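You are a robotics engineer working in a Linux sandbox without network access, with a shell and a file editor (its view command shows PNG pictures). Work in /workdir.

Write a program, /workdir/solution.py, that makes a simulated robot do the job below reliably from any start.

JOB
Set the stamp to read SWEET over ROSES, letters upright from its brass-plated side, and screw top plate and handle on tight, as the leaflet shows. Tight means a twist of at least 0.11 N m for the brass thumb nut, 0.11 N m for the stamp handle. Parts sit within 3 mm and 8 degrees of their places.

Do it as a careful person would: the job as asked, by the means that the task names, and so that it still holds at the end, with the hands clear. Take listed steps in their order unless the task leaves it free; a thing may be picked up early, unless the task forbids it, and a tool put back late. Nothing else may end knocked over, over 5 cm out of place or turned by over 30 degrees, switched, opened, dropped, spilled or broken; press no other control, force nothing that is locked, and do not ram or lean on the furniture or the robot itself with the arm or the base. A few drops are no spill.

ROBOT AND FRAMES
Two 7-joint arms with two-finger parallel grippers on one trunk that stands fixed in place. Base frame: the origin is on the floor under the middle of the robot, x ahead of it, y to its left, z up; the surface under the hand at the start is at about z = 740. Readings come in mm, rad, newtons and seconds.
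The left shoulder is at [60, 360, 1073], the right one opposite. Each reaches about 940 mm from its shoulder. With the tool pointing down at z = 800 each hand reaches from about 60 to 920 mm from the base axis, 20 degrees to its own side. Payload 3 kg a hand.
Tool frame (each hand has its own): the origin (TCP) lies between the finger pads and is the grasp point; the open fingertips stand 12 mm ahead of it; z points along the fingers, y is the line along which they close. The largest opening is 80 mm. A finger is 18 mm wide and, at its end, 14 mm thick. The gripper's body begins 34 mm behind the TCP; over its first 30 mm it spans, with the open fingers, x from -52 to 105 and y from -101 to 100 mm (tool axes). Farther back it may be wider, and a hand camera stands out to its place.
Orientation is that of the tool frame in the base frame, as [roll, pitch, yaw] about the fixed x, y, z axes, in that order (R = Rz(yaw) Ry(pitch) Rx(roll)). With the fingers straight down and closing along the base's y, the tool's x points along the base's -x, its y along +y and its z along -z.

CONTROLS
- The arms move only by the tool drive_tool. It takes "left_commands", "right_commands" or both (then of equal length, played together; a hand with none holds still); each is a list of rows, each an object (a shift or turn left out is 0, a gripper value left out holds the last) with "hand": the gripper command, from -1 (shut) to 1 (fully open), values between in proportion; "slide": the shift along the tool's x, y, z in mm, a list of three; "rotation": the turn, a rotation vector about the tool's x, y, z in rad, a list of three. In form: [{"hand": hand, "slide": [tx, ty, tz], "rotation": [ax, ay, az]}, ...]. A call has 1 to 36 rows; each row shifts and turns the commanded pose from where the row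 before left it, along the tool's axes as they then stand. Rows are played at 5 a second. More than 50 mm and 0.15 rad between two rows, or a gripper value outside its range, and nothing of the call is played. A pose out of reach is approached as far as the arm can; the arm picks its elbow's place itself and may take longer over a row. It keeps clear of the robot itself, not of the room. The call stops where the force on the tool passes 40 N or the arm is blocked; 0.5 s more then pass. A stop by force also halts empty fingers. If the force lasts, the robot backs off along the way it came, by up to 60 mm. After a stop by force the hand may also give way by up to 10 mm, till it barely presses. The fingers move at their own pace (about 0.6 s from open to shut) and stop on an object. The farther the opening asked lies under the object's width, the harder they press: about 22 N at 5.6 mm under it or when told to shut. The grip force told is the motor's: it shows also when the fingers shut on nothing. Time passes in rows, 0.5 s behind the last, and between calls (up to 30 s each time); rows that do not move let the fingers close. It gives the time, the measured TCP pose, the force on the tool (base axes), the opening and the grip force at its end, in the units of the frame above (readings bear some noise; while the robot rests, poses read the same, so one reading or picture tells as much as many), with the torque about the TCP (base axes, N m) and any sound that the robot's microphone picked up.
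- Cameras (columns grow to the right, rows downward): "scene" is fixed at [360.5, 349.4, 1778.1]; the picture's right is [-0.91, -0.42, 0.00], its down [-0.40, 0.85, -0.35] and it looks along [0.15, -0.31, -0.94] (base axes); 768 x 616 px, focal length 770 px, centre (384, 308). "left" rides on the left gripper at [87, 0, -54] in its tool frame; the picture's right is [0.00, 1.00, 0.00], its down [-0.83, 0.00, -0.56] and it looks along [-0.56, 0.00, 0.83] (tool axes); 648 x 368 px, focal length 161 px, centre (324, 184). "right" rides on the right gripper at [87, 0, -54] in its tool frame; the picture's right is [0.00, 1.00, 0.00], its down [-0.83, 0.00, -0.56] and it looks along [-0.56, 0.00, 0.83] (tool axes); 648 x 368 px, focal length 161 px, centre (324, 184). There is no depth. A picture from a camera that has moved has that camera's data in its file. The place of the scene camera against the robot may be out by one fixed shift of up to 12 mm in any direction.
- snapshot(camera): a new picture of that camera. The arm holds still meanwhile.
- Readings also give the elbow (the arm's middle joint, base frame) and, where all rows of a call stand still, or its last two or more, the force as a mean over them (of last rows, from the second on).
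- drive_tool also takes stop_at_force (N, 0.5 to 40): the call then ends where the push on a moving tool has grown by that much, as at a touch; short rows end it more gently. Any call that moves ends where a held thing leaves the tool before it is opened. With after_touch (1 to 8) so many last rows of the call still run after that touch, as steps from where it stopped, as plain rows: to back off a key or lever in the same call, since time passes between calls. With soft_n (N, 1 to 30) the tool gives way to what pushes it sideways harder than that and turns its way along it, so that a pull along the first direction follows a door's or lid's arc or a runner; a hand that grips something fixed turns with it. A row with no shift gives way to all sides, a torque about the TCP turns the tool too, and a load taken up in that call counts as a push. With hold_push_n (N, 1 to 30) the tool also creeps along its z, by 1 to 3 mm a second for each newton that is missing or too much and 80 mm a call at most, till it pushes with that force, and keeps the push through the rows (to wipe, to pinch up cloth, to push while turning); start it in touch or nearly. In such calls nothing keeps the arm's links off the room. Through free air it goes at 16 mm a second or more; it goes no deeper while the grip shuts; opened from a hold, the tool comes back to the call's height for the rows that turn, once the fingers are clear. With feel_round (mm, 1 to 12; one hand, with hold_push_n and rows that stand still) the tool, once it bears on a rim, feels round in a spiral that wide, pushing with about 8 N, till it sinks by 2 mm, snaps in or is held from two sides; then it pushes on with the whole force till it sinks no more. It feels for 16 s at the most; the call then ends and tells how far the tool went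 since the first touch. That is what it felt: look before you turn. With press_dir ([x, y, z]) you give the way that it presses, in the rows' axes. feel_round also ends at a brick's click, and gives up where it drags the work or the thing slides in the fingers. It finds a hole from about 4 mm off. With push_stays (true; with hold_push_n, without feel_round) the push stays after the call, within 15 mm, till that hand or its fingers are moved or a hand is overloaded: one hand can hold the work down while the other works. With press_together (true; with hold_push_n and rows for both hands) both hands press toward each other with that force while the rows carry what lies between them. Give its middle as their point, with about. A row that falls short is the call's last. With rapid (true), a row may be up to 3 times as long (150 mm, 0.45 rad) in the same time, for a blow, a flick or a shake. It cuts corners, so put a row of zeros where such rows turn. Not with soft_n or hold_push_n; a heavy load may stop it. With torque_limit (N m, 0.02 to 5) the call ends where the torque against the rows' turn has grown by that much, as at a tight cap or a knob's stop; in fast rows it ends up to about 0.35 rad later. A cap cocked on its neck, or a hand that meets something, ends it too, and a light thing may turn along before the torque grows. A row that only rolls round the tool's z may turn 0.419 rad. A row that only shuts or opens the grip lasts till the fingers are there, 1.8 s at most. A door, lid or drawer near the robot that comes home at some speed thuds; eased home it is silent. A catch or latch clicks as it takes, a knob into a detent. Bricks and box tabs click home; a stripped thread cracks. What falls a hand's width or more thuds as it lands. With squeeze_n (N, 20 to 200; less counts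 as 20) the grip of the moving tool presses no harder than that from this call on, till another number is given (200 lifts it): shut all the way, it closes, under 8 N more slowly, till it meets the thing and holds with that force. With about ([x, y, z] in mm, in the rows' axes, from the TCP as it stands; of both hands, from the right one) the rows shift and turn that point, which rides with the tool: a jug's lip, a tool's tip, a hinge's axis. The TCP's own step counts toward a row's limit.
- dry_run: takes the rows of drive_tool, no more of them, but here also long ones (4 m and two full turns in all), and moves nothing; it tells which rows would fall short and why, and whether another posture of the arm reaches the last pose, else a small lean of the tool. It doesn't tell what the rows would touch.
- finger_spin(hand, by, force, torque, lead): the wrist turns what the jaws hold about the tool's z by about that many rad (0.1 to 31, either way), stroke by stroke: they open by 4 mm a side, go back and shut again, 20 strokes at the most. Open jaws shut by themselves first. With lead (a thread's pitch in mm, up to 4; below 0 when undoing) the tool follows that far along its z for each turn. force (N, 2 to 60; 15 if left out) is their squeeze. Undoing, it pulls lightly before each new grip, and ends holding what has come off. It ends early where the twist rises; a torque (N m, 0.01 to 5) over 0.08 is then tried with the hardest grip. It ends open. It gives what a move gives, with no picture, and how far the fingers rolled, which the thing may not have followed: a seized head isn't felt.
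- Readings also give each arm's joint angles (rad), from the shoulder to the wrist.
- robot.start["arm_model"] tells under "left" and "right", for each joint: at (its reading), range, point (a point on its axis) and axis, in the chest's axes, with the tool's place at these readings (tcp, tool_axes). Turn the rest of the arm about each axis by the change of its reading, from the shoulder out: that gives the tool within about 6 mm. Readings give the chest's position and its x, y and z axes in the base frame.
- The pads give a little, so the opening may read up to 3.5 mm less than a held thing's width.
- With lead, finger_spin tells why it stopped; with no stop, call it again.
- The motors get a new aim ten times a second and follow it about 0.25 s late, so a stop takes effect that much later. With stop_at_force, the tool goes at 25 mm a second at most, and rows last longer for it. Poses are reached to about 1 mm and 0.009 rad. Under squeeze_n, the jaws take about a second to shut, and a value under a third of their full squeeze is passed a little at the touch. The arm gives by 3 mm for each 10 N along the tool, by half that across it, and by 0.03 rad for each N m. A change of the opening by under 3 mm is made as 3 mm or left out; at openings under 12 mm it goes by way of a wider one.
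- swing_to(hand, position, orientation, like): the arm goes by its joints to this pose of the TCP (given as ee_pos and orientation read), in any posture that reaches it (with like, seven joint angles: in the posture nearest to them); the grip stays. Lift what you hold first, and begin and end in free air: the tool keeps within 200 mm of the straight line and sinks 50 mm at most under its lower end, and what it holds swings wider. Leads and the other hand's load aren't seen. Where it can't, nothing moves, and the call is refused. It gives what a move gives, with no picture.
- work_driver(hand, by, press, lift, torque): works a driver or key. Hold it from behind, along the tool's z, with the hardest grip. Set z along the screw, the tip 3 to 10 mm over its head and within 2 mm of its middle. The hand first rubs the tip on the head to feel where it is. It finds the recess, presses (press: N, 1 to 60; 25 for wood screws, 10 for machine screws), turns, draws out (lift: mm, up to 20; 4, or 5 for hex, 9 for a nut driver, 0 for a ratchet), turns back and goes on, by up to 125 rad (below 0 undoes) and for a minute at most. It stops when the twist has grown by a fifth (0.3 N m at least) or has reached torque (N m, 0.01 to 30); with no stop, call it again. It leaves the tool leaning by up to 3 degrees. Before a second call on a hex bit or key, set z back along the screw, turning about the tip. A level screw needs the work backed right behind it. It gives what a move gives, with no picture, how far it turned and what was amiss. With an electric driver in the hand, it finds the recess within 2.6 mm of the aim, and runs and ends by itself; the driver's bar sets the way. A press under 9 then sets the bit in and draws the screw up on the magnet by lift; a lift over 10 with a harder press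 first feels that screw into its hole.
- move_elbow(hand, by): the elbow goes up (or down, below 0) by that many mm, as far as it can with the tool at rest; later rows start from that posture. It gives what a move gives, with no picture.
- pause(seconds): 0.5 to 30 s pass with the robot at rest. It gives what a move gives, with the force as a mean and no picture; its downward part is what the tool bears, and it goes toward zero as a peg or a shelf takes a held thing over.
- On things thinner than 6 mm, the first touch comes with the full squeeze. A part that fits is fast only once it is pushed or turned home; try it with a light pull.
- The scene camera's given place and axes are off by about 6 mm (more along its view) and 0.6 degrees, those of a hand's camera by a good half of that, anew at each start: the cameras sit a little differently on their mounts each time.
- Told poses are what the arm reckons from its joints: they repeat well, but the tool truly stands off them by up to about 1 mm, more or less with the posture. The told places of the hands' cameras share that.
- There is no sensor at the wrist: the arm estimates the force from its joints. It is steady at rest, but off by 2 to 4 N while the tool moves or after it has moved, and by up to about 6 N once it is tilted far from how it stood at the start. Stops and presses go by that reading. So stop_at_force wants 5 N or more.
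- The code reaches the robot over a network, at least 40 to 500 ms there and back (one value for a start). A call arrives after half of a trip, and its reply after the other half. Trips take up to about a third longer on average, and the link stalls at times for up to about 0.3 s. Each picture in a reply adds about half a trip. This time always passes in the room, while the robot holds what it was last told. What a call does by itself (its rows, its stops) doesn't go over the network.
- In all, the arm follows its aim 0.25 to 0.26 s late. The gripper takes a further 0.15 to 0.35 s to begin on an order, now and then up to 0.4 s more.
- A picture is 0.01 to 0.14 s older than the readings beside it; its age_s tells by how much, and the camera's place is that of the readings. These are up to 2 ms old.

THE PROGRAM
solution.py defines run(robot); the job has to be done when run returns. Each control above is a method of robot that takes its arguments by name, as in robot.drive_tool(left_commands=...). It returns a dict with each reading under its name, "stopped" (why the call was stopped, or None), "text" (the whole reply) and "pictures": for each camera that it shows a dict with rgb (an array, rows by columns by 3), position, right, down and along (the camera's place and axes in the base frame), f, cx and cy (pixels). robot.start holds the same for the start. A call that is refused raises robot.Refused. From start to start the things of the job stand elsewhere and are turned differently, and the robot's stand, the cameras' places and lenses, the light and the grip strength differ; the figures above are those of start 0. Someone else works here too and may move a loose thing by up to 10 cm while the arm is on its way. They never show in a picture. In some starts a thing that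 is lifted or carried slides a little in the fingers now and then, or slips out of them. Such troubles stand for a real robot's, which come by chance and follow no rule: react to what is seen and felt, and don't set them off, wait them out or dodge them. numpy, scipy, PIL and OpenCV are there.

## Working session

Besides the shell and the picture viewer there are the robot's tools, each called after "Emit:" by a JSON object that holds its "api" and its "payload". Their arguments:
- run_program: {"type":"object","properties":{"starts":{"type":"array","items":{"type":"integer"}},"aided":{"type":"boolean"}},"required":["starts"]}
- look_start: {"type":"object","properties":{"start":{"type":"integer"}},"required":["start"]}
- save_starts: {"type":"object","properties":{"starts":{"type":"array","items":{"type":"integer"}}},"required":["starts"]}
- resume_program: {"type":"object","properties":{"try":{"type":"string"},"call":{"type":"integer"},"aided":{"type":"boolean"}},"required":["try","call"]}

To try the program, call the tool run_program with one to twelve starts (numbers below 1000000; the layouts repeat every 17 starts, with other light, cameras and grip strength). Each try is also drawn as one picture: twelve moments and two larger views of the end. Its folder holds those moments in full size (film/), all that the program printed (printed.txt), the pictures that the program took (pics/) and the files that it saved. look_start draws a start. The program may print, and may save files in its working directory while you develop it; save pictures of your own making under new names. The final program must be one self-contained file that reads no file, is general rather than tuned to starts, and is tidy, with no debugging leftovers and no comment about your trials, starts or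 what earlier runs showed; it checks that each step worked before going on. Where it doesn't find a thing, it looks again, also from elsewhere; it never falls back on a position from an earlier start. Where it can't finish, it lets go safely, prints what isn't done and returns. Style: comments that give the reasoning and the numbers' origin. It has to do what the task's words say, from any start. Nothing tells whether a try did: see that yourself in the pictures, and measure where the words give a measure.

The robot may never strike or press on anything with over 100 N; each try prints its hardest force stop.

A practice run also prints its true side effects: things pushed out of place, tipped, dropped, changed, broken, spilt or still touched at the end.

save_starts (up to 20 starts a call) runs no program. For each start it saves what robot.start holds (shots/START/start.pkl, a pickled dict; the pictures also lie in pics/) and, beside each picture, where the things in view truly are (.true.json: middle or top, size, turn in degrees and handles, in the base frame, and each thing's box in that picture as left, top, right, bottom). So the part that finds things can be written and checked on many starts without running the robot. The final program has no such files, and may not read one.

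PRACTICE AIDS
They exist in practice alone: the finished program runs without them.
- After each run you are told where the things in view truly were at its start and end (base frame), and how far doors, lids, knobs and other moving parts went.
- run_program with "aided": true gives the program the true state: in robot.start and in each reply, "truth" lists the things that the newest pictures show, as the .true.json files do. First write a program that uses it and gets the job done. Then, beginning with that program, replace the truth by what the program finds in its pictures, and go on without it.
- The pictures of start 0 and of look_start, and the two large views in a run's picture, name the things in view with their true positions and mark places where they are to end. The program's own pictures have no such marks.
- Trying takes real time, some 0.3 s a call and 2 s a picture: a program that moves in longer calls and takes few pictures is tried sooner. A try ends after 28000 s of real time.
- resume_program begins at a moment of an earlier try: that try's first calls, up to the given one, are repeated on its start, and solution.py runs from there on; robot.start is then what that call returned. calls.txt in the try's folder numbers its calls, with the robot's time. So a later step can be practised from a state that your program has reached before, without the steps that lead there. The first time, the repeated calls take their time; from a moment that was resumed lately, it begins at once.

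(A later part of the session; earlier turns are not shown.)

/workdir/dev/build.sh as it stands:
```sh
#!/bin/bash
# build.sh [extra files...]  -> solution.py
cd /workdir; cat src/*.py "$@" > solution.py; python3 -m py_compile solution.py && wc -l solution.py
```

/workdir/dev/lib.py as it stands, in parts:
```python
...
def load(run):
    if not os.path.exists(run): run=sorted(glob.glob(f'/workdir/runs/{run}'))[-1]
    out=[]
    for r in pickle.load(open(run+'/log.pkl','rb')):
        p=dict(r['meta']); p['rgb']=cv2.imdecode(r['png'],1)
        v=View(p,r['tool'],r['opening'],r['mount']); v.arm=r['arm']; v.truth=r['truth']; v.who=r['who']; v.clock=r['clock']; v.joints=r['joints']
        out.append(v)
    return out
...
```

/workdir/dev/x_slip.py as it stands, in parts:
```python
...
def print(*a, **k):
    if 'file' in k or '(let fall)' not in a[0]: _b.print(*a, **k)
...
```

```bash
cd /workdir; cat src/f_plan.py
```

```text
# --------------------------------------------------------------------------------------
# Planning. All costs are on one scale: about 1 for an easy grip, over 4 for an awkward
# one, and infinite for what can't be done.
# --------------------------------------------------------------------------------------
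TRAVEL = 102.0          # the TCP's height over the table on its way: a held block clears the studs
PAD_POINT = 6.0         # the pads' middle of contact, ahead of the TCP
FINGER_TIP, FINGER_HALF = 12.0, 9.0     # from the task: ahead of the TCP, and half its width
ALL_ROUND, QUARTERS = circle(30), circle(90)
# Standing a part up takes a quarter turn of the hand, shared between its leans at gripping
# and at letting go. Beyond these limits the camera or the body would meet the table.
LEANS = (0, -0.12, 0.12, -0.24, 0.24, -0.4, 0.4, -0.52, 0.52, -0.62, 0.7, 0.85, 0.93, 1.02)
LEAST_LEAN, MOST_LEAN = -0.8, 1.2


@lru_cache(maxsize=None)
def hand_points(opening):
    """Points all over the hand, the closer together the nearer they are to its tips."""
    return np.vstack([box.surface(float(np.clip(-box.high[2] / 7, 3, 14)))
                      for box in hand_boxes(opening)])


class Relief:
    """All that stands on the table as a height map, to keep the hand clear of it.

    Whatever is clear of a height map can be reached from straight above.
    """
    STEP, CORNER, CELLS = 2.0, np.array([150.0, -800.0]), (520, 800)
    # Room in mm, and the cost of having less. Places are known to about a millimetre.
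    MARGINS = ((0, np.inf), (2, 6.0), (4, 2.0), (8, 0.6), (16, 0.15))

    def __init__(self, table, boxes, heaps):
        self.heights = np.full(self.CELLS, table, np.float32)
        for box in boxes:
            low, high = self.cell(box.corners().min(0)), self.cell(box.corners().max(0))
            xs, ys = np.mgrid[low[0]:high[0] + 1, low[1]:high[1] + 1]
            ground = np.dstack([np.dstack([xs, ys]) * self.STEP + self.CORNER, 0 * xs])
            self.heights[xs, ys] = np.maximum(self.heights[xs, ys], box.top(ground))
        self.grown = [self.widened(self.heights, room) for room, _ in self.MARGINS]
        self.soft = np.zeros(self.CELLS, np.float32)
        self.soft[self.cell(heaps)] = heaps[:, 2]
        self.soft = self.widened(self.soft, 4)

    def cell(self, points):
        index = np.rint((np.asarray(points)[..., :2] - self.CORNER) / self.STEP).astype(int)
        return tuple(np.clip(index[..., k], 0, self.CELLS[k] - 1) for k in (0, 1))

    def under(self, points):
        """The points of the map under these."""
        return points * (1, 1, 0) + self.heights[self.cell(points)][..., None] * UP

    def widened(self, heights, radius):
        size = 2 * int(radius / self.STEP) + 1
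        return cv2.dilate(heights, cv2.getStructuringElement(cv2.MORPH_ELLIPSE, (size, size)))

    def cramp(self, points):
        """What it costs to have the hand's points here; infinite if they would hit."""
        cell, z = self.cell(points), points[:, 2]
        cost = max(0.0, (self.soft[cell] - z).max()) / 12       # a cloth may be brushed
        for grown, (_, price) in zip(self.grown, self.MARGINS):
            if (grown[cell] + 1.0 > z).any():
                return cost + price
        return cost

    def open_places(self, arms):
        """Level places with the most room round them, that both arms reach well."""
        steps = self.widened(self.heights, 24) + self.widened(-self.heights, 24)
        low = self.heights < self.heights.min() + BOARD_TOP + 2
        room = ndimage.distance_transform_edt(low & (self.soft == 0)) * self.STEP
        places = level_grid((520, 0, 0), 140, 280, 20).reshape(-1, 3)
        places, cells = self.under(places), self.cell(places)
        far = np.max([norm((places - arm.shoulder)[:, :2], axis=1) for arm in arms], 0)
        # Room beyond half the hand's width is of no use; a steep lean is easiest near by.
        worth = np.minimum(room[cells], 110) - np.abs(places[:, 0] - 460) / 10
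        worth[(steps[cells] > 1) | (self.soft[cells] > 0) | (far > 730)] = 0
        return list(islice(peaks(worth, places, 40, 70), 12))


@dataclass
class Grip:
    kind: Kind
    tool: np.ndarray        # the tool's pose at the part
    hold: np.ndarray        # the part's pose in the tool once the fingers have squared it
    width: float
    opening: float
    cost: float


@dataclass
class Plan:
    cost: float = np.inf
    arm: Arm = None
    grip: Grip = None
    release: np.ndarray = None      # the tool's pose where it lets go


def grip_pose(point, tips, yaw, lean):
    """The tool with its pads' middle over a point and its fingertips' lowest corner at tips."""
    tool = tool_pose(point, yaw, lean)
    tool = shifted(tool, -PAD_POINT * tool[:3, 2])
    return at_height(tool, tips + FINGER_TIP * np.cos(lean) + FINGER_HALF * abs(np.sin(lean)))


# A purchase is where the pads can take a part: (point, height of the tips, yaw, width, cost).
def plate_purchases(plate):
    """By its long edges, at or near the middle; the tips reach under it if there is room."""
    rises = ((-3, 0), (1.5, 0.5), (3, 2))
    for y, (rise, cost), turn in product((0, -10, 10, -25, 25), rises, QUARTERS[1::2]):
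        point = carry(plate.pose, (0, y, PLATE_THICK / 2))
        lower_edge = point[2] - PLATE_THICK / 2 - PLATE_WIDTH / 2 * abs(plate.pose[2, 0])
        yield point, lower_edge + rise, yaw_of(plate.pose) + turn, PLATE_WIDTH, cost + abs(y) / 20


def lying_purchases(part):
    """Low down and across its axis; if need be, higher up or end to end."""
    kind = part.kind
    rises = ((2, 0), (4.5, 0.4), (8, 2.5)) if kind is NUT else ((2, 0), (6, 0.4), (11, 1.2))
    ways = [(kind.waist, turn, kind.width, 0.0) for turn in QUARTERS[::2]]
    if kind is not NUT:
        ways += [(kind.height / 2, turn, kind.height, 1.0) for turn in QUARTERS[1::2]]
    for (along, turn, width, cost), (rise, extra) in product(ways, rises):
        point = carry(part.pose, UP * along)
        tips = max(part.bottom + rise, point[2] - 11)       # the pads must cover its axis
        yield point, tips, part.heading + turn, width, cost + extra


def standing_purchases(part, for_seating):
    """From the top. A block for its seat is taken high, to go down far between the letters."""
    kind, depth, width = part.kind, part.kind.grip_depth, part.kind.width
    if kind is LETTER and part.tilt > 2:
        depth, width = 15, STEM
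    elif kind is LETTER and not for_seating:
        depth = 13
    elif kind is HANDLE and part.tilt > 2:      # on its head: down to the knob
        depth = 35
    rises = ((0, 0), (3, 0.8), (6, 2.5)) if kind is NUT and not for_seating else ((0, 0),)
    for turn, (rise, cost) in product(QUARTERS if kind is LETTER else ALL_ROUND, rises):
        tips = part.bottom + kind.height - depth + rise
        yield part.middle, tips, yaw_of(part.pose) + turn, width, cost


def grips(part, for_seating):
    """The ways to take a part, whether or not the arm can: for its seat, or to shift it."""
    kind, pose = part.kind, part.pose
    purchases = (plate_purchases(part) if kind is PLATE else lying_purchases(part) if part.lying
                 else standing_purchases(part, for_seating))
    # Beside a wall, a part is taken near the pads' edge and with a narrow gap on each side.
    leans, asides, gaps = LEANS, (0, -3, 3, -6, 6), ((9, 0.0), (5, 0.7), (2.5, 2.0))
    if for_seating:         # what is screwed must be on the tool's axis
        leans, asides, gaps = leans[:5 if kind is LETTER else 1], asides[:1], gaps[:2]
    # Shutting fingers square a standing block that is turned by up to 25 degrees, and a
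    # lying nut is about as wide whichever way it is taken.
    most = {(LETTER, False): 0.4, (NUT, True): 1.4}.get((kind, part.lying), 0)
    skews = np.arange(-most, most + 0.1, 0.2)
    for (point, tips, yaw, width, cost), skew, lean in product(purchases, skews, leans):
        across = np.array([np.cos(yaw), np.sin(yaw), 0])
        if kind is PLATE:
            lean += np.arcsin(pose[:3, 2] @ across)
        squared, tool = (grip_pose(point, tips, yaw + turn, lean) for turn in (0, skew))
        cost += 3 * abs(skew) + (3 if for_seating else 0.5) * abs(lean)
        for aside in asides:
            hold = inv(shifted(squared, aside * across)) @ pose
            for gap, extra in gaps:
                yield Grip(kind, shifted(tool, aside * across), hold, width, width + 2 * gap,
                           cost + extra + (aside / 4) ** 2)


def stud_grips(plate):
    """Where the plate's edges can't be got at, it is lifted by its stud."""
    normal = plate.pose[:3, 2]
    for yaw, off in product(plate.heading + ALL_ROUND, (0, -0.15, 0.15, -0.3, 0.3)):
        tips = carry(plate.pose, UP * (PLATE_THICK + 2 + FINGER_HALF * abs(off)))
        lean = np.arctan2(normal @ (np.cos(yaw), np.sin(yaw), 0), normal[2])
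        tool = tool_pose(tips, yaw, lean + off) @ make_pose(-FINGER_TIP * UP)
        if abs(tool[:3, 1] @ normal) < 0.06:        # the pads are square to the plate
            yield Grip(PLATE, tool, inv(tool) @ plate.pose, 2 * STUD_RADIUS, 18.0, 1 + 5 * abs(off))


def effort(arm, relief, tool, opening):
    """The cost of coming down to a pose from the travelling height."""
    cost = arm.strain(tool)
    if cost < np.inf:
        cost += relief.cramp(carry(tool, hand_points(opening)))
    if cost < np.inf:
        cost += 0.3 * arm.strain(at_height(tool, TABLE_Z + TRAVEL))
    return cost


def cheapest(arms, relief, options, releases):
    """The best plan over arms and grips; releases(arm, grip) gives (cost, pose) pairs."""
    best = Plan()
    for grip, arm in product(sorted(options, key=lambda grip: grip.cost), arms):
        if grip.cost >= best.cost:
            break
        cost = grip.cost + arm.grudge(grip.tool) + effort(arm, relief, grip.tool, grip.opening)
        if cost < best.cost:
            cost += relief.cramp(carry(grip.tool, hand_points(grip.width))) / 2
        if cost < best.cost:
            more, release = min(releases(arm, grip), key=first, default=(np.inf, None))
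            if cost + more < best.cost:
                best = Plan(cost + more, arm, grip, release)
    return best


def plan_seating(arms, relief, part, seat):
    """How to bring a part to its seat in one grip."""
    unread = part.kind is LETTER and part.letter is None
    if unread or part.tilt > 0.3 or (part.kind is PLATE and abs(part.pose[2, 0]) > 0.04):
        return Plan()
    seats = turned(seat, {LETTER: [0], PLATE: [0, np.pi]}.get(part.kind, ALL_ROUND))

    def releases(arm, grip):
        for pose in seats:
            tool = pose @ inv(grip.hold)
            # The fingers themselves come down to the neighbours; the rest must have room.
            yield effort(arm, relief, shifted(tool, 24 * UP), grip.width) + arm.strain(tool), tool

    return cheapest(arms, relief, grips(part, True), releases)


def release_leans(part, grip):
    """The leans at which a shifted part may be let go, each with its extra cost."""
    lean, axis = tool_angles(grip.tool)[1], grip.hold[:3, 2]
    leans = [(lean, 6.0)]           # at worst it is only brought out into the open
    if part.tilt > 2.2:             # upside down: lay it on its side first
        leans += [(lean + way * turn, 0.0) for way in (1, -1) for turn in (1.5, 1.3)]
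    elif abs(axis[1]) < 0.7:        # stand it up; it rights itself from the last few degrees
        upright = np.arctan2(axis[0], -axis[2])
        shorts = [(0, 0), (0.07, 0.35), (0.14, 0.7)] + [(0.5, 1.0)] * (part.kind is NUT)
        leans += [(upright - np.sign(upright) * short, extra) for short, extra in shorts]
    return [(lean, extra) for lean, extra in leans if LEAST_LEAN < lean < MOST_LEAN]


def plan_shifting(arms, relief, part, kit):
    """How to set a part down at an open place, if possible upright."""
    kind, options = part.kind, grips(part, False)
    places, known = relief.open_places(arms), {}
    if kind is PLATE:       # only its rests leave room for the fingertips under its edges
        places, options = [carry(kit, (REST_X, 0, REST_TOP))], chain(options, stud_grips(part))

    def set_down(arm, grip, lean, place, yaw, spare=1.0):
        """The cost and the tool's pose; spare is the room that it is granted in height."""
        tool = tool_pose(place, yaw, lean)
        held = Part(kind, tool @ grip.hold)
        tool, axis = shifted(tool, place - (*held.middle[:2], held.bottom)), held.pose[:2, 2]
        # What is left lying is best stood up from the end that points to the shoulder.
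        askew = norm(axis) - axis @ unit((arm.shoulder - place)[:2])
        return effort(arm, relief, shifted(tool, spare * UP), grip.opening) + askew, tool

    def best_spots(arm, grip, lean):
        """Places and yaws to set it down at. They are alike for like grips."""
        pose = tool_pose(UP, 0, lean) @ grip.hold
        if kind is PLATE:
            return product(places, yaw_of(kit) - yaw_of(pose) + QUARTERS[::2])
        key = (arm.name, round(lean, 1), *np.round(pose[:2, 2]))
        if key not in known:
            known[key] = sorted(product(places, ALL_ROUND),
                                key=lambda spot: set_down(arm, grip, lean, *spot, 12)[0])
        return known[key][:3]

    def releases(arm, grip):
        for lean, extra in release_leans(part, grip):
            for spot in best_spots(arm, grip, lean):
                cost, tool = set_down(arm, grip, lean, *spot)
                yield cost + extra, tool

    return cheapest(arms, relief, options, releases)


# Ways round at either end of a path: up, or back from the leaflet, which leans over it.
DETOURS = ((0, 0, 0), (0, 0, 50), (-50, 0, 0), (-30, 50, 0), (-30, -50, 0), (-110, 0, 0),
           (-110, 70, 0), (-110, -70, 0), (-220, 0, 50))


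def route(arm, relief, goal, points):
    """Waypoints to the goal on which these points of the tool's frame keep clear."""
    start, options = arm.tool, []
    for out, back in sorted(product(DETOURS, DETOURS), key=lambda pair: np.abs(pair).sum()):
        goals = [shifted(start, out)] * any(out) + [shifted(goal, back)] * any(back) + [goal]
        poses = [pose for a, b in zip([start] + goals, goals) for pose in arm.between(a, b, 20)]
        costs = [relief.cramp(carry(pose, points)) + min(arm.strain(pose), 20) / 2
                 for pose in poses]
        options.append((max(costs) + np.abs([out, back]).sum() / 200, goals))
        if max(costs) < max(costs[0], costs[-1]) + 0.7:     # hardly worse than its ends
            break
    cost, goals = min(options, key=first)
    if cost == np.inf:
        raise Mishap(f"the {arm.name} arm has no clear way")
    return goals
```

```bash
cd /workdir; dev/build.sh dev/hooks.py; python3 - <<'E'
import json,glob
for n in ('424_left','431_left','493_left','499_left','621_left'):
    j=json.load(open(f'runs/033_start2016/pics/{n}.json')); print(n,{k:v for k,v in j.items() if k in('position','along','right')})
E
python3 - <<'E'
import cv2,numpy as np
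ims=[cv2.resize(cv2.imread(f'/workdir/runs/033_start2016/pics/{n}_left.png')[40:330,124:524],None,fx=1.6,fy=1.6,interpolation=cv2.INTER_CUBIC) for n in (424,431,493,499)]
cv2.imwrite('/workdir/viz/a.png',np.vstack([np.hstack(ims[:2]),np.hstack(ims[2:])]))
E
```

```text
2331 solution.py
424_left {'position': [537.5, -134.5, 857.9], 'right': [-0.0005, -1.0, 0.0025], 'along': [-0.5588, -0.0019, -0.8293]}
431_left {'position': [673.0, 92.6, 895.8], 'right': [1.0, -0.0052, 0.0055], 'along': [0.0016, -0.5589, -0.8293]}
493_left {'position': [608.9, 310.1, 866.1], 'right': [1.0, 0.005, -0.0013], 'along': [0.0017, -0.5594, -0.8289]}
499_left {'position': [672.4, -40.4, 898.0], 'right': [1.0, -0.0028, 0.0059], 'along': [0.0033, -0.5692, -0.8222]}
621_left {'position': [383.4, 230.2, 953.8], 'right': [-0.0036, 1.0, -0.0061], 'along': [0.5632, -0.0031, -0.8263]}
```

View /workdir/viz/a.png

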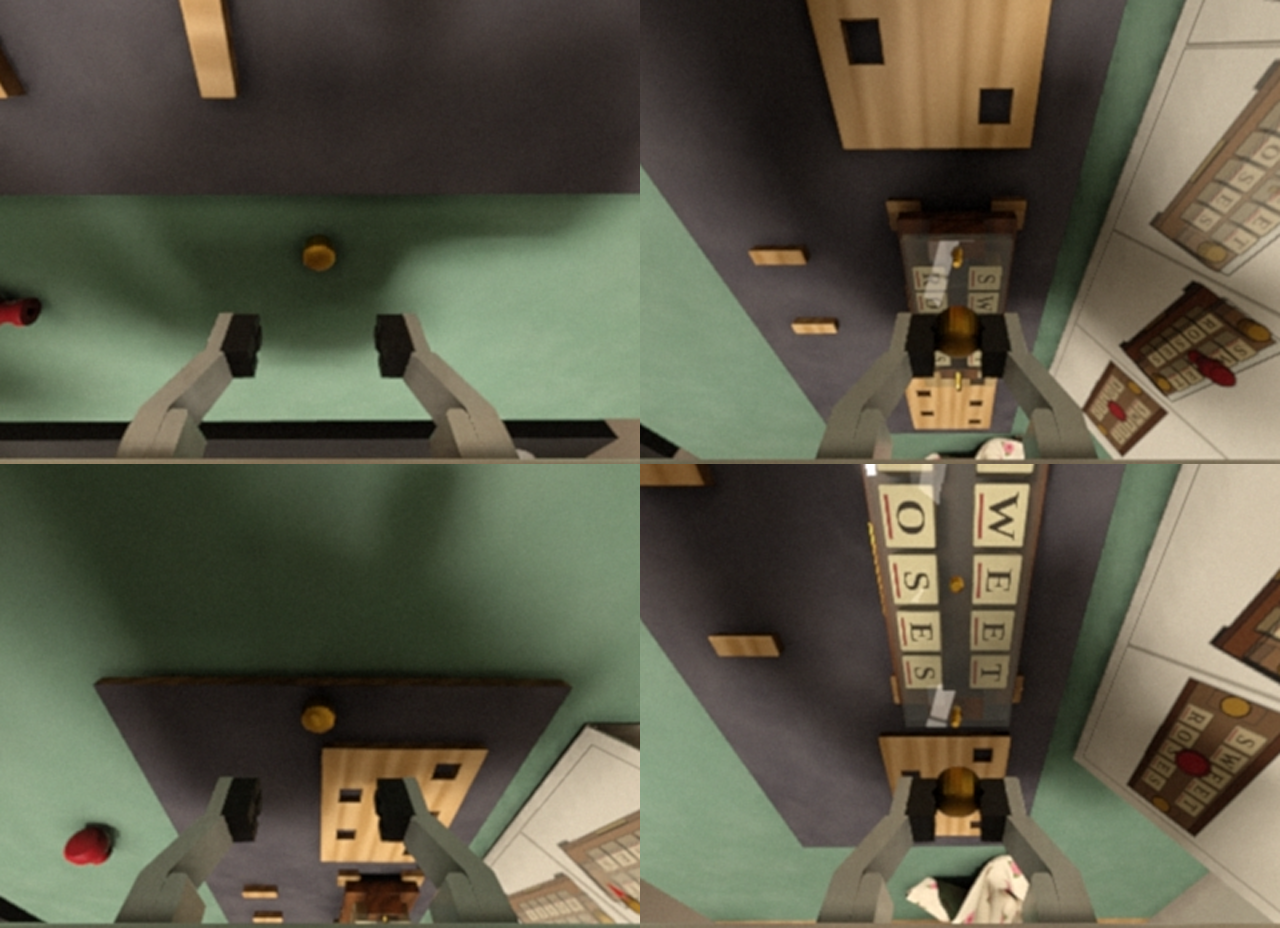

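Emit:
{"api": "run_program", "payload": {"starts": [2016], "aided": true}}

```text
start 2016: the program ran to its end; ended at 1499 s after 640 calls; force stops 0; side effects: none; picture: runs/034_start2016/film.png
truly, at the start (base frame, mm): letter block middle [741.0, -239.0, 765.0], turned 40.0 degrees; letter block middle [653.0, 209.0, 765.0], turned -13.0 degrees; letter block middle [467.0, -203.0, 749.0], turned 34.0 degrees; letter block middle [555.0, 202.0, 765.0], turned -68.0 degrees; letter block middle [709.0, 301.0, 756.0], turned 174.0 degrees; letter block middle [459.0, -296.0, 749.0], turned 157.0 degrees; letter block middle [599.0, -151.0, 765.0], turned -1.0 degrees; letter block middle [506.0, 109.0, 765.0], turned 166.0 degrees; letter block middle [597.0, -196.0, 765.0], turned 54.0 degrees; letter block middle [619.0, 44.0, 765.0], turned -107.0 degrees; clear top plate middle [547.0, -60.0, 764.0], turned -90.0 degrees; brass thumb nut middle [609.0, 225.0, 756.0], turned -107.0 degrees; brass thumb nut middle [450.0, -135.0, 747.0], turned 99.0 degrees; stamp handle middle [408.0, 71.0, 753.0], turned -7.0 degrees; stamp holder middle [672.0, -60.0, 773.0], turned -90.0 degrees; stamp project board middle [617.0, -60.0, 748.0], turned -90.0 degrees
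truly, at the end (base frame, mm): letter block middle [655.0, -105.0, 767.0], turned -89.0 degrees; letter block middle [688.0, -38.0, 767.0], turned -89.0 degrees; letter block middle [655.0, -83.0, 767.0], turned -89.0 degrees; letter block middle [689.0, -60.0, 767.0], turned -90.0 degrees; letter block middle [689.0, -104.0, 767.0], turned -89.0 degrees; letter block middle [654.0, -17.0, 767.0], turned -89.0 degrees; letter block middle [654.0, -39.0, 767.0], turned -89.0 degrees; letter block middle [688.0, -16.0, 767.0], turned -89.0 degrees; letter block middle [689.0, -82.0, 767.0], turned -89.0 degrees; letter block middle [655.0, -61.0, 767.0], turned -89.0 degrees; clear top plate middle [672.0, -60.0, 790.0], turned -90.0 degrees; brass thumb nut middle [672.0, -128.0, 796.0], turned -117.0 degrees; brass thumb nut middle [671.0, 6.0, 796.0], turned -146.0 degrees; stamp handle middle [672.0, -60.0, 810.0], turned 105.0 degrees; floral cloth middle [744.0, -575.0, 766.0], its own corners [[787.0, -620.0, 740.0], [697.0, -714.0, 758.0], [612.0, -495.0, 740.0], [759.0, -393.0, 740.0]], 29% lying open
At letter 1 of SWEET: the block is not where it was.
The stamp is set and screwed tight.
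```

```bash
cd /workdir; cat > dev/x_probe.py <<'E'
import numpy as np
def show(tag, r):
    print(tag, r.get("clock"), r.get("stopped"), r["left_ee_pos"], r["left_orientation"], "F", r["left_contact_force"], "T", r["left_wrist_torque"], r["left_width"], r["left_gripper_force"])
    for t in r.get("truth") or []:
        if any(w in t["name"] for w in ("nut", "holder", "plate", "board")): print("   ", {k: v for k, v in t.items() if k not in ("box", "size", "handles")})
def run(robot):
    show("start", robot.start); print(robot.start["text"][:600])
    show("left", robot.snapshot(camera="left"))
    show("scene", robot.snapshot(camera="scene"))
    r = robot.pause(seconds=1); show("pause", r)
E
cp dev/x_probe.py solution.py
```

```text
(no output)
```

Emit:
{"api": "resume_program", "payload": {"try": "033_start2016", "call": 454, "aided": true}}

```text
start 2016: the program crashed; ended at 957 s after 1 calls; force stops 0; side effects: ts nut0 is still touched; picture: runs/035_start2016/film.png
truly, at the start (base frame, mm): letter block middle [741.0, -239.0, 765.0], turned 40.0 degrees; letter block middle [653.0, 209.0, 765.0], turned -13.0 degrees; letter block middle [467.0, -203.0, 749.0], turned 34.0 degrees; letter block middle [555.0, 202.0, 765.0], turned -68.0 degrees; letter block middle [709.0, 301.0, 756.0], turned 174.0 degrees; letter block middle [459.0, -296.0, 749.0], turned 157.0 degrees; letter block middle [599.0, -151.0, 765.0], turned -1.0 degrees; letter block middle [506.0, 109.0, 765.0], turned 166.0 degrees; letter block middle [597.0, -196.0, 765.0], turned 54.0 degrees; letter block middle [619.0, 44.0, 765.0], turned -107.0 degrees; clear top plate middle [547.0, -60.0, 764.0], turned -90.0 degrees; brass thumb nut middle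 [609.0, 225.0, 756.0], turned -107.0 degrees; brass thumb nut middle [450.0, -135.0, 747.0], turned 99.0 degrees; stamp handle middle [408.0, 71.0, 753.0], turned -7.0 degrees; stamp holder middle [672.0, -60.0, 773.0], turned -90.0 degrees; stamp project board middle [617.0, -60.0, 748.0], turned -90.0 degrees
truly, at the end (base frame, mm): letter block middle [655.0, -103.0, 767.0], turned -90.0 degrees; letter block middle [689.0, -37.0, 767.0], turned -90.0 degrees; letter block middle [655.0, -82.0, 767.0], turned -90.0 degrees; letter block middle [689.0, -59.0, 767.0], turned -91.0 degrees; letter block middle [689.0, -103.0, 767.0], turned -90.0 degrees; letter block middle [655.0, -15.0, 767.0], turned -90.0 degrees; letter block middle [655.0, -38.0, 767.0], turned -90.0 degrees; letter block middle [689.0, -15.0, 767.0], turned -91.0 degrees; letter block middle [689.0, -81.0, 767.0], turned -90.0 degrees; letter block middle [655.0, -59.0, 767.0], turned -90.0 degrees; clear top plate middle [673.0, -59.0, 790.0], turned -90.0 degrees; brass thumb nut middle [672.0, -126.0, 801.0], turned -109.0 degrees; brass thumb nut middle [672.0, 8.0, 796.0], turned 178.0 degrees; stamp handle middle [408.0, 71.0, 753.0], turned -7.0 degrees; stamp holder middle [672.0, -59.0, 773.0], turned -90.0 degrees; stamp project board middle [617.0, -60.0, 748.0], turned -90.0 degrees
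start 957.2 stopped in row 11 (left hand): the force on the tool changed by as much as was asked; the commanded pose now lies on the row's line, as far along as the tool got [671.8, -126.2, 809.2] [3.14, 0.005, 1.565] F [2.2, -0.6, 0.1] T [0.06, 0.23, 0.23] 16.5 30.9
    {'name': 'clear top plate', 'centre': [673.0, -59.0, 790.0], 'yaw': -90.0, 'tilt': 0, 'foot_top_z': [783.0, 797.0]}
    {'name': 'brass thumb nut', 'centre': [672.0, -126.0, 801.0], 'yaw': -109.0, 'tilt': 0, 'foot_top_z': [794.0, 808.0]}
    {'name': 'brass thumb nut', 'centre': [672.0, 8.0, 796.0], 'yaw': 178.0, 'tilt': 0, 'foot_top_z': [789.0, 803.0]}
    {'name': 'stamp holder', 'centre': [672.0, -59.0, 773.0], 'yaw': -90.0, 'tilt': 0, 'foot_top_z': [749.0, 796.0]}
    {'name': 'stamp project board', 'centre': [617.0, -60.0, 748.0], 'yaw': -90.0, 'tilt': 0, 'foot_top_z': [740.0, 757.0]}
clock: 957.2
left_ee_pos: [671.8, -126.2, 809.2]
left_orientation: [3.14, 0.005, 1.565]
left_contact_force: [2.2, -0.6, 0.1]
left_wrist_torque: [0.06, 0.23, 0.23]
left_width: 16.5
left_gripper_force: 30.9
left_joint angles: [0.513, 1.133, 0.281, 0.986, -0.29, 1.052, -0.796]
left_elbow: [326.8, 183.1, 1135.1]
right_ee_pos: [571.5, -549.7, 940.4]
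right_orientation: [-3.142, 0.0, -3.136]
right_contact_force: [0.5, 0.5, 0.7]
right_wrist_torque: [-0.19, -0.05, -0.01]
right_width: 0.0
right_gripper_force: 19.1
right_joint angles: [-0.272, 0.169, -0.084, 2.218, 0.019, 0.756, -0.374]
right_elbow: [187
Traceback (most recent call last):
  File "solution.py", line 8, in run
    show("left", robot.snapshot(camera="left"))
    ~~~~^^^^^^^^^^^^^^^^^^^^^^^^^^^^^^^^^^^^^^^
  File "solution.py", line 3, in show
    print(tag, r.get("clock"), r.get("stopped"), r["left_ee_pos"], r["left_orientation"], "F", r["left_contact_force"], "T", r["left_wrist_torque"], r["left_width"], r["left_gripper_force"])
                                                 ~^^^^^^^^^^^^^^^
KeyError: 'left_ee_pos'
```

```bash
cd /workdir; cat > dev/x_probe.py <<'E'
import numpy as np
def show(tag, r):
    print(tag, r.get("clock"), r.get("stopped"), r.get("left_ee_pos"), r.get("left_orientation"), "F", r.get("left_contact_force"), "T", r.get("left_wrist_torque"), r.get("left_width"), r.get("left_gripper_force"))
    for t in r.get("truth") or []:
        if any(w in t["name"] for w in ("nut", "holder", "board")): print("   ", t["name"], t["centre"], t["yaw"], t["tilt"])
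def run(robot):
    show("start", robot.start)
    r = robot.pause(seconds=1); show("pause", dict(r, truth=None))
    for k in range(3):
        r = robot.drive_tool(left_commands=[{"slide": [0, 0, -4]}, {}, {}]); show("lift", dict(r, truth=None))
    show("left", robot.snapshot(camera="left"))
E
cp dev/x_probe.py solution.py; grep -n "NUT = \|HANDLE = \|LETTER = \|PLATE = " -A3 src/*.py | head -50
```

```text
src/b_geom.py:141:BRASS_PLATE = slab(-37, 0, 2, 50, 11, 25)
src/b_geom.py-142-FIXTURES = RACKS + RESTS + CORNER_STOPS + [DECK, BRASS_PLATE] + POSTS + STUDS
src/b_geom.py-143-# Where a loose part may rest: the table from its edge to the leaflet, the board, the racks,
src/b_geom.py-144-# and the holder, on which a block can be deep in a pocket, in its mouth, or on top of others.
--
src/d_parts.py:27:LETTER = Kind(
src/d_parts.py-28-    "block", [(box.corners(), colour) for box, colour in zip(BLOCK, (WOOD, WOOD, RED))], BLOCK,
src/d_parts.py-29-    height=BLOCK_HEIGHT, width=HEAD, waist=23.0, grip_depth=7.5,
src/d_parts.py-30-    rests=[(0, 16), (np.pi / 2, 9.5), (np.pi, 16)])
src/d_parts.py:31:NUT = Kind(
src/d_parts.py-32-    "thumb nut",
src/d_parts.py-33-    [(lathe((4, 8.7), (10.5, 8.7), (14, 3)), BRASS), (lathe((0, 8.7), (4, 8.7)), DULL)],
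src/d_parts.py-34-    [slab(0, 0, 17, 17, 0, 14)],
--
src/d_parts.py:37:HANDLE = Kind(
src/d_parts.py-38-    "handle",
src/d_parts.py-39-    [(lathe((0, 9), (3, 9), (9, 6)), RED),
src/d_parts.py-40-     (lathe((9, 6), (14, 7), (24, 14), (35, 14), (42, 5)), RED)],
--
src/d_parts.py:44:PLATE = Kind(       # it is clear: only its stud has a colour
src/d_parts.py-45-    "top plate", [(lathe((PLATE_THICK, STUD_RADIUS), (14, STUD_RADIUS)), BRASS)],
src/d_parts.py-46-    [slab(0, 0, PLATE_WIDTH, PLATE_LENGTH, 0, PLATE_THICK), slab(0, 0, 5, 5, 0, 14)],
src/d_parts.py-47-    height=14.0, width=PLATE_WIDTH, waist=3.0, grip_depth=17.0, rests=[(0, 7)])
```

Emit:
{"api": "resume_program", "payload": {"try": "033_start2016", "call": 454, "aided": true}}

```text
start 2016: the program ran to its end; ended at 963 s after 5 calls; force stops 0; side effects: ts nut0 is still touched; picture: runs/036_start2016/film.png
truly, at the start (base frame, mm): letter block middle [741.0, -239.0, 765.0], turned 40.0 degrees; letter block middle [653.0, 209.0, 765.0], turned -13.0 degrees; letter block middle [467.0, -203.0, 749.0], turned 34.0 degrees; letter block middle [555.0, 202.0, 765.0], turned -68.0 degrees; letter block middle [709.0, 301.0, 756.0], turned 174.0 degrees; letter block middle [459.0, -296.0, 749.0], turned 157.0 degrees; letter block middle [599.0, -151.0, 765.0], turned -1.0 degrees; letter block middle [506.0, 109.0, 765.0], turned 166.0 degrees; letter block middle [597.0, -196.0, 765.0], turned 54.0 degrees; letter block middle [619.0, 44.0, 765.0], turned -107.0 degrees; clear top plate middle [547.0, -60.0, 764.0], turned -90.0 degrees; brass thumb nut middle [609.0, 225.0, 756.0], turned -107.0 degrees; brass thumb nut middle [450.0, -135.0, 747.0], turned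 99.0 degrees; stamp handle middle [408.0, 71.0, 753.0], turned -7.0 degrees; stamp holder middle [672.0, -60.0, 773.0], turned -90.0 degrees; stamp project board middle [617.0, -60.0, 748.0], turned -90.0 degrees
truly, at the end (base frame, mm): letter block middle [655.0, -104.0, 767.0], turned -90.0 degrees; letter block middle [688.0, -38.0, 767.0], turned -90.0 degrees; letter block middle [655.0, -82.0, 767.0], turned -90.0 degrees; letter block middle [689.0, -60.0, 767.0], turned -90.0 degrees; letter block middle [689.0, -104.0, 767.0], turned -90.0 degrees; letter block middle [655.0, -16.0, 767.0], turned -90.0 degrees; letter block middle [654.0, -39.0, 767.0], turned -90.0 degrees; letter block middle [689.0, -16.0, 767.0], turned -90.0 degrees; letter block middle [688.0, -82.0, 767.0], turned -90.0 degrees; letter block middle [655.0, -60.0, 767.0], turned -90.0 degrees; clear top plate middle [672.0, -59.0, 790.0], turned -90.0 degrees; brass thumb nut middle [671.0, -126.0, 813.0], turned -109.0 degrees; brass thumb nut middle [672.0, 7.0, 796.0], turned 179.0 degrees; stamp handle middle [408.0, 71.0, 753.0], turned -7.0 degrees; stamp holder middle [671.0, -60.0, 773.0], turned -90.0 degrees; stamp project board middle [617.0, -60.0, 748.0], turned -90.0 degrees
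start 957.2 stopped in row 11 (left hand): the force on the tool changed by as much as was asked; the commanded pose now lies on the row's line, as far along as the tool got [671.8, -126.2, 809.2] [3.14, 0.005, 1.565] F [2.2, -0.6, 0.1] T [0.06, 0.23, 0.23] 16.5 30.9
    brass thumb nut [672.0, -126.0, 801.0] -109.0 0
    brass thumb nut [672.0, 8.0, 796.0] 178.0 0
    stamp holder [672.0, -59.0, 773.0] -90.0 0
    stamp project board [617.0, -60.0, 748.0] -90.0 0
pause 958.8 None [671.8, -126.2, 809.2] [3.14, 0.005, 1.565] F [2.2, -0.4, -0.3] T [0.06, 0.23, 0.24] 16.5 31.1
lift 960.0 None [671.9, -126.1, 812.5] [3.14, 0.007, 1.565] F [0.8, 2.3, -4.2] T [-0.17, -0.02, 0.14] 16.5 30.7
lift 961.3 None [671.7, -126.5, 817.7] [3.14, 0.007, 1.565] F [2.1, 1.6, -0.6] T [-0.34, 0.16, -0.02] 16.5 30.6
lift 962.5 None [671.8, -126.0, 821.1] [3.14, 0.005, 1.566] F [2.9, 0.5, -1.2] T [-0.2, 0.23, -0.09] 16.5 31.0
left None None None None F None T None None None
    brass thumb nut [671.0, -126.0, 813.0] -109.0 2
    brass thumb nut [672.0, 7.0, 796.0] 179.0 0
    stamp holder [671.0, -60.0, 773.0] -90.0 0
    stamp project board [617.0, -60.0, 748.0] -90.0 0
```

Emit:
{"api": "resume_program", "payload": {"try": "033_start2016", "call": 470, "aided": true}}

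```text
start 2016: the program ran to its end; ended at 979 s after 5 calls; force stops 0; side effects: ts nut0 is still touched; picture: runs/037_start2016/film.png
truly, at the start (base frame, mm): letter block middle [741.0, -239.0, 765.0], turned 40.0 degrees; letter block middle [653.0, 209.0, 765.0], turned -13.0 degrees; letter block middle [467.0, -203.0, 749.0], turned 34.0 degrees; letter block middle [555.0, 202.0, 765.0], turned -68.0 degrees; letter block middle [709.0, 301.0, 756.0], turned 174.0 degrees; letter block middle [459.0, -296.0, 749.0], turned 157.0 degrees; letter block middle [599.0, -151.0, 765.0], turned -1.0 degrees; letter block middle [506.0, 109.0, 765.0], turned 166.0 degrees; letter block middle [597.0, -196.0, 765.0], turned 54.0 degrees; letter block middle [619.0, 44.0, 765.0], turned -107.0 degrees; clear top plate middle [547.0, -60.0, 764.0], turned -90.0 degrees; brass thumb nut middle [609.0, 225.0, 756.0], turned -107.0 degrees; brass thumb nut middle [450.0, -135.0, 747.0], turned 99.0 degrees; stamp handle middle [408.0, 71.0, 753.0], turned -7.0 degrees; stamp holder middle [672.0, -60.0, 773.0], turned -90.0 degrees; stamp project board middle [617.0, -60.0, 748.0], turned -90.0 degrees
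truly, at the end (base frame, mm): letter block middle [654.0, -105.0, 767.0], turned -90.0 degrees; letter block middle [688.0, -39.0, 767.0], turned -90.0 degrees; letter block middle [654.0, -83.0, 767.0], turned -90.0 degrees; letter block middle [688.0, -61.0, 767.0], turned -90.0 degrees; letter block middle [688.0, -105.0, 767.0], turned -90.0 degrees; letter block middle [654.0, -17.0, 767.0], turned -90.0 degrees; letter block middle [654.0, -39.0, 767.0], turned -90.0 degrees; letter block middle [688.0, -17.0, 767.0], turned -90.0 degrees; letter block middle [688.0, -83.0, 767.0], turned -90.0 degrees; letter block middle [654.0, -61.0, 767.0], turned -90.0 degrees; clear top plate middle [672.0, -60.0, 790.0], turned -90.0 degrees; brass thumb nut middle [670.0, -129.0, 812.0], turned -110.0 degrees; brass thumb nut middle [671.0, 6.0, 796.0], turned 179.0 degrees; stamp handle middle [408.0, 71.0, 753.0], turned -7.0 degrees; stamp holder middle [671.0, -61.0, 773.0], turned -90.0 degrees; stamp project board middle [617.0, -60.0, 748.0], turned -90.0 degrees
start 973.1 stopped in row 7 (left hand): the force on the tool changed by as much as was asked; the commanded pose now lies on the row's line, as far along as the tool got [671.5, -127.7, 809.3] [-3.141, 0.002, 1.572] F [2.5, 2.4, -1.2] T [-0.17, 0.16, 0.07] 16.5 30.9
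    brass thumb nut [671.0, -128.0, 801.0] -110.0 0
    brass thumb nut [671.0, 6.0, 796.0] 179.0 0
    stamp holder [671.0, -61.0, 773.0] -90.0 0
    stamp project board [617.0, -60.0, 748.0] -90.0 0
pause 974.7 None [671.5, -127.7, 809.3] [3.14, 0.002, 1.572] F [3.9, 3.0, -0.8] T [-0.17, 0.17, 0.05] 16.5 31.1
lift 976.0 None [670.3, -128.8, 813.4] [-3.141, 0.002, 1.572] F [2.4, 1.3, -0.2] T [-0.25, 0.18, 0.01] 16.5 30.7
lift 977.2 None [670.5, -128.7, 816.7] [-3.141, 0.002, 1.572] F [2.1, 0.6, -1.0] T [-0.18, 0.15, 0.04] 16.5 30.6
lift 978.4 None [670.6, -128.4, 820.8] [-3.141, 0.002, 1.572] F [1.9, 1.2, -1.4] T [-0.28, 0.14, -0.05] 16.5 31.3
left None None None None F None T None None None
    brass thumb nut [670.0, -129.0, 812.0] -110.0 1
    brass thumb nut [671.0, 6.0, 796.0] 179.0 0
    stamp holder [671.0, -61.0, 773.0] -90.0 0
    stamp project board [617.0, -60.0, 748.0] -90.0 0
```

Emit:
{"api": "resume_program", "payload": {"try": "033_start2016", "call": 562, "aided": true}}

```text
start 2016: the program ran to its end; ended at 1070 s after 5 calls; force stops 0; side effects: ts nut0 is still touched; picture: runs/038_start2016/film.png
truly, at the start (base frame, mm): letter block middle [741.0, -239.0, 765.0], turned 40.0 degrees; letter block middle [653.0, 209.0, 765.0], turned -13.0 degrees; letter block middle [467.0, -203.0, 749.0], turned 34.0 degrees; letter block middle [555.0, 202.0, 765.0], turned -68.0 degrees; letter block middle [709.0, 301.0, 756.0], turned 174.0 degrees; letter block middle [459.0, -296.0, 749.0], turned 157.0 degrees; letter block middle [599.0, -151.0, 765.0], turned -1.0 degrees; letter block middle [506.0, 109.0, 765.0], turned 166.0 degrees; letter block middle [597.0, -196.0, 765.0], turned 54.0 degrees;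 letter block middle [619.0, 44.0, 765.0], turned -107.0 degrees; clear top plate middle [547.0, -60.0, 764.0], turned -90.0 degrees; brass thumb nut middle [609.0, 225.0, 756.0], turned -107.0 degrees; brass thumb nut middle [450.0, -135.0, 747.0], turned 99.0 degrees; stamp handle middle [408.0, 71.0, 753.0], turned -7.0 degrees; stamp holder middle [672.0, -60.0, 773.0], turned -90.0 degrees; stamp project board middle [617.0, -60.0, 748.0], turned -90.0 degrees
truly, at the end (base frame, mm): letter block middle [654.0, -108.0, 777.0], turned -91.0 degrees; letter block middle [688.0, -42.0, 771.0], turned -91.0 degrees; letter block middle [654.0, -86.0, 775.0], turned -91.0 degrees; letter block middle [688.0, -64.0, 773.0], turned -91.0 degrees; letter block middle [688.0, -108.0, 777.0], turned -91.0 degrees; letter block middle [655.0, -20.0, 769.0], turned -91.0 degrees; letter block middle [655.0, -42.0, 771.0], turned -90.0 degrees; letter block middle [689.0, -20.0, 769.0], turned -90.0 degrees; letter block middle [688.0, -86.0, 775.0], turned -90.0 degrees; letter block middle [654.0, -64.0, 773.0], turned -90.0 degrees; clear top plate middle [672.0, -62.0, 796.0], turned -90.0 degrees; brass thumb nut middle [671.0, -129.0, 813.0], turned -111.0 degrees; brass thumb nut middle [672.0, 4.0, 797.0], turned 178.0 degrees; stamp handle middle [408.0, 71.0, 753.0], turned -7.0 degrees; stamp holder middle [671.0, -64.0, 779.0], turned -90.0 degrees; stamp project board middle [616.0, -61.0, 748.0], turned -90.0 degrees
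start 1065.2 stopped in row 7 (left hand): the force on the tool changed by as much as was asked; the commanded pose now lies on the row's line, as far along as the tool got [671.2, -127.4, 809.4] [-3.14, -0.002, 1.569] F [2.2, -1.6, -0.1] T [-0.01, 0.29, 0.13] 16.5 30.9
    brass thumb nut [671.0, -129.0, 801.0] -111.0 0
    brass thumb nut [672.0, 5.0, 796.0] 178.0 0
    stamp holder [671.0, -62.0, 773.0] -90.0 0
    stamp project board [616.0, -61.0, 748.0] -90.0 0
pause 1066.8 None [671.2, -127.4, 809.4] [-3.14, -0.002, 1.569] F [2.3, -1.3, -0.1] T [0.0, 0.29, 0.12] 16.5 31.1
lift 1068.0 None [671.4, -126.9, 812.3] [-3.14, 0.0, 1.569] F [2.4, 0.3, -3.7] T [-0.23, 0.3, -0.01] 16.5 31.4
lift 1069.2 None [671.4, -127.4, 817.3] [-3.138, 0.0, 1.569] F [2.5, 0.3, 0.1] T [-0.25, 0.31, -0.14] 16.5 30.6
lift 1070.3 None [671.2, -127.3, 821.0] [-3.14, 0.002, 1.567] F [1.8, 1.6, -2.2] T [-0.4, 0.13, -0.15] 16.5 31.4
left None None None None F None T None None None
    brass thumb nut [671.0, -129.0, 813.0] -111.0 5
    brass thumb nut [672.0, 4.0, 797.0] 178.0 5
    stamp holder [671.0, -64.0, 779.0] -90.0 5
    stamp project board [616.0, -61.0, 748.0] -90.0 0
```

```bash
cd /workdir; sed -n 1,50p src/d_parts.py; python3 - <<'E'
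import glob,re,numpy as np
out={}
for f in sorted(glob.glob('runs/0[2-3]*/trace.txt')):
    step=None; seq=[]
    for l in open(f):
        if '] ==  ' in l or 'MISHAP' in l:
            if seq: out.setdefault(kind,[]).append((f[5:20],miss,dz,dzr,seq))
            seq=[]
            if '==' in l:
                kind='nut' if 'thumb' in l else 'handle' if 'handle' in l else 'plate' if 'plate' in l else 'block'
        if 'picked w' in l: miss=re.findall(r'-?\d+\.\d*',l.split('miss')[1]) if 'miss' in l else None
        if ' holder #' in l and not seq: dz=l.split('dz')[-1].strip()
        if ' recog #' in l and 'dz' in l: dzr=l.split('dz')[-1].split()[0]
        m=re.search(r'peck .*-> \[(.*?)\]',l)
        if m: seq.append([float(x) for x in m.group(1).split()])
    if seq: out.setdefault(kind,[]).append((f[5:20],miss,dz,dzr,seq))
for k in ('nut','handle'):
    L=out[k]; print(k,len(L))
    last=np.array([s[-1][-1][2] for s in L]); print(np.histogram(last,np.arange(0,10.1,.5)))
    for s in L:
        if len(s[-1])>1 or (k=='nut' and s[-1][-1][2]>6): print('  ',s)
E
```

```text
# --------------------------------------------------------------------------------------
# The loose parts. A part's frame lies at the middle of its foot, with z along its axis;
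# a block's x is the reading direction, the plate's x its width.
# --------------------------------------------------------------------------------------
WOOD, BRASS, RED, DULL = range(4)       # a nut's foot is dull: it mirrors the ground


def lathe(*profile):
    """Points on a convex turned body, from (height, radius) pairs."""
    return np.array([(r * np.cos(a), r * np.sin(a), z) for z, r in profile for a in circle(18)])


@dataclass(eq=False)
class Kind:
    name: str
    pieces: list            # convex pieces, each as (points, colour)
    boxes: list             # for keeping clear of it
    height: float
    width: float            # where the fingers take it
    waist: float            # the height of that place
    grip_depth: float       # how far the fingertips reach down from its top when it stands
    rests: list             # how it can lie on a level surface: (tilt, height of its middle)


LETTER = Kind(
    "block", [(box.corners(), colour) for box, colour in zip(BLOCK, (WOOD, WOOD, RED))], BLOCK,
    height=BLOCK_HEIGHT, width=HEAD, waist=23.0, grip_depth=7.5,
    rests=[(0, 16), (np.pi / 2, 9.5), (np.pi, 16)])
NUT = Kind(
    "thumb nut",
    [(lathe((4, 8.7), (10.5, 8.7), (14, 3)), BRASS), (lathe((0, 8.7), (4, 8.7)), DULL)],
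    [slab(0, 0, 17, 17, 0, 14)],
    height=14.0, width=18.0, waist=6.0, grip_depth=11.8,
    rests=[(0, 7), (np.pi / 2, 9), (np.pi, 7)])
HANDLE = Kind(
    "handle",
    [(lathe((0, 9), (3, 9), (9, 6)), RED),
     (lathe((9, 6), (14, 7), (24, 14), (35, 14), (42, 5)), RED)],
    [slab(0, 0, 17, 17, 0, 18), slab(0, 0, 26, 26, 18, 42)],
    height=42.0, width=28.0, waist=29.5, grip_depth=21.0,
    rests=[(0, 21), (np.pi / 2, 14), (1.38, 13), (np.pi, 21)])
PLATE = Kind(       # it is clear: only its stud has a colour
    "top plate", [(lathe((PLATE_THICK, STUD_RADIUS), (14, STUD_RADIUS)), BRASS)],
    [slab(0, 0, PLATE_WIDTH, PLATE_LENGTH, 0, PLATE_THICK), slab(0, 0, 5, 5, 0, 14)],
    height=14.0, width=PLATE_WIDTH, waist=3.0, grip_depth=17.0, rests=[(0, 7)])


@dataclass(eq=False)
nut 97
(array([ 0,  1,  0,  0,  0,  0,  0,  1,  9, 45, 35,  4,  2,  0,  0,  0,  0,
        0,  0,  0]), array([ 0. ,  0.5,  1. ,  1.5,  2. ,  2.5,  3. ,  3.5,  4. ,  4.5,  5. ,
        5.5,  6. ,  6.5,  7. ,  7.5,  8. ,  8.5,  9. ,  9.5, 10. ]))
   ('020_start13/tra', ['0.46', '-0.04', '-0.37'], '-0.34', '-0.37', [[0.45, -0.25, 7.03], [-0.15, 0.55, 6.83], [-1.25, -0.45, 7.03], [0.45, -0.15, 7.03], [-0.45, 0.35, 7.13], [-0.75, -0.55, 7.13], [-0.25, -0.65, 7.03], [-0.15, -0.75, 6.93], [0.25, -0.35, 7.03], [1.75, 1.65, 7.03], [-1.25, 2.65, 6.93], [2.75, -1.85, 4.73]])
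   ('023_start76/tra', ['0.26', '-0.26', '0.64'], '0.34', '0.14', [[0.25, 0.62, 7.4], [-0.45, -0.98, 5.0]])
   ('030_start94/tra', ['-0.39', '0.2', '0.04'], '0.11', '0.11', [[0.67, -0.42, 6.37]])
   ('032_start1007/t', ['-0.18', '-0.04', '-0.27'], '0.25', '0.23', [[0.38, -0.42, 7.13], [0.08, -0.12, 7.43], [-0.32, 0.98, 7.23], [-0.52, -1.02, 4.73]])
   ('032_start151/tr', ['-0.37', '-0.09', '-1.04'], '0.58', '0.00', [[-0.73, -0.48, 6.02]])
handle 45
(array([ 0,  0,  1,  2,  8, 10,  8,  0,  0,  0,  1,  3,  4,  5,  3,  0,  0,
        0,  0,  0]), array([ 0. ,  0.5,  1. ,  1.5,  2. ,  2.5,  3. ,  3.5,  4. ,  4.5,  5. ,
        5.5,  6. ,  6.5,  7. ,  7.5,  8. ,  8.5,  9. ,  9.5, 10. ]))
   ('020_start6/trac', ['0.04', '0.54', '-0.01'], '-0.36', '0.00', [[-0.45, 0.6, 7.75], [0.75, -1.2, 7.45], [1.25, 1.1, 7.65], [-0.65, -2.6, 2.45]])
   ('032_start1005/t', ['-0.01', '0.16', '-0.21'], '-0.36', '0.58', [[0.43, -0.4, 9.05], [0.53, -1.1, 5.15]])
   ('032_start1008/t', ['0.53', '0.03', '0.47'], '-0.46', '-0.36', [[0.65, 0.27, 7.77], [-0.75, -0.53, 2.37]])
   ('032_start149/tr', ['-0.57', '-0.74', '-0.71'], '0.01', '0.22', [[-0.33, 0.59, 8.02], [0.77, -0.91, 2.52]])
   ('032_start150/tr', ['-0.15', '-0.66', '1.19'], '0.09', '-0.59', [[0.18, -0.61, 8.71], [-0.02, 1.09, 8.71], [-0.02, 0.29, 9.01], [0.18, 0.19, 8.71], [-0.22, -0.11, 8.81], [-0.32, -0.11, 8.71], [0.48, 0.09, 8.81], [-0.72, 0.19, 7.91], [-1.52, 0.29, 2.91]])
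```

```bash
cd /workdir; cat > dev/x_probe.py <<'E'
import numpy as np
def show(tag, r):
    print(tag, r.get("clock"), r.get("stopped"), r.get("left_ee_pos"), r.get("left_orientation"), "F", r.get("left_contact_force"), "T", r.get("left_wrist_torque"), r.get("left_width"), r.get("left_gripper_force"))
    for t in r.get("truth") or []:
        if any(w in t["name"] for w in ("nut", "holder", "board")): print("   ", t["name"], t["centre"], t["yaw"], t["tilt"])
def run(robot):
    show("start", robot.start)
    for back in (0.14, 0.28, 0.56, 1.12):
        n = round(back / 0.14)
        r = robot.drive_tool(left_commands=[{"rotation": [0, 0, -0.14]}] * n + [{"slide": [0, 0, -6]}]); show(f"back {back}", dict(r, truth=None))
        r = robot.snapshot(camera="left"); show("left", r)
        if all(t["tilt"] == 0 for t in r["truth"] if "holder" in t["name"]): break
        r = robot.drive_tool(left_commands=[{"slide": [0, 0, 1.5]}] * 6, stop_at_force=6); show("down", dict(r, truth=None))
E
cp dev/x_probe.py solution.py
```

```text
(no output)
```

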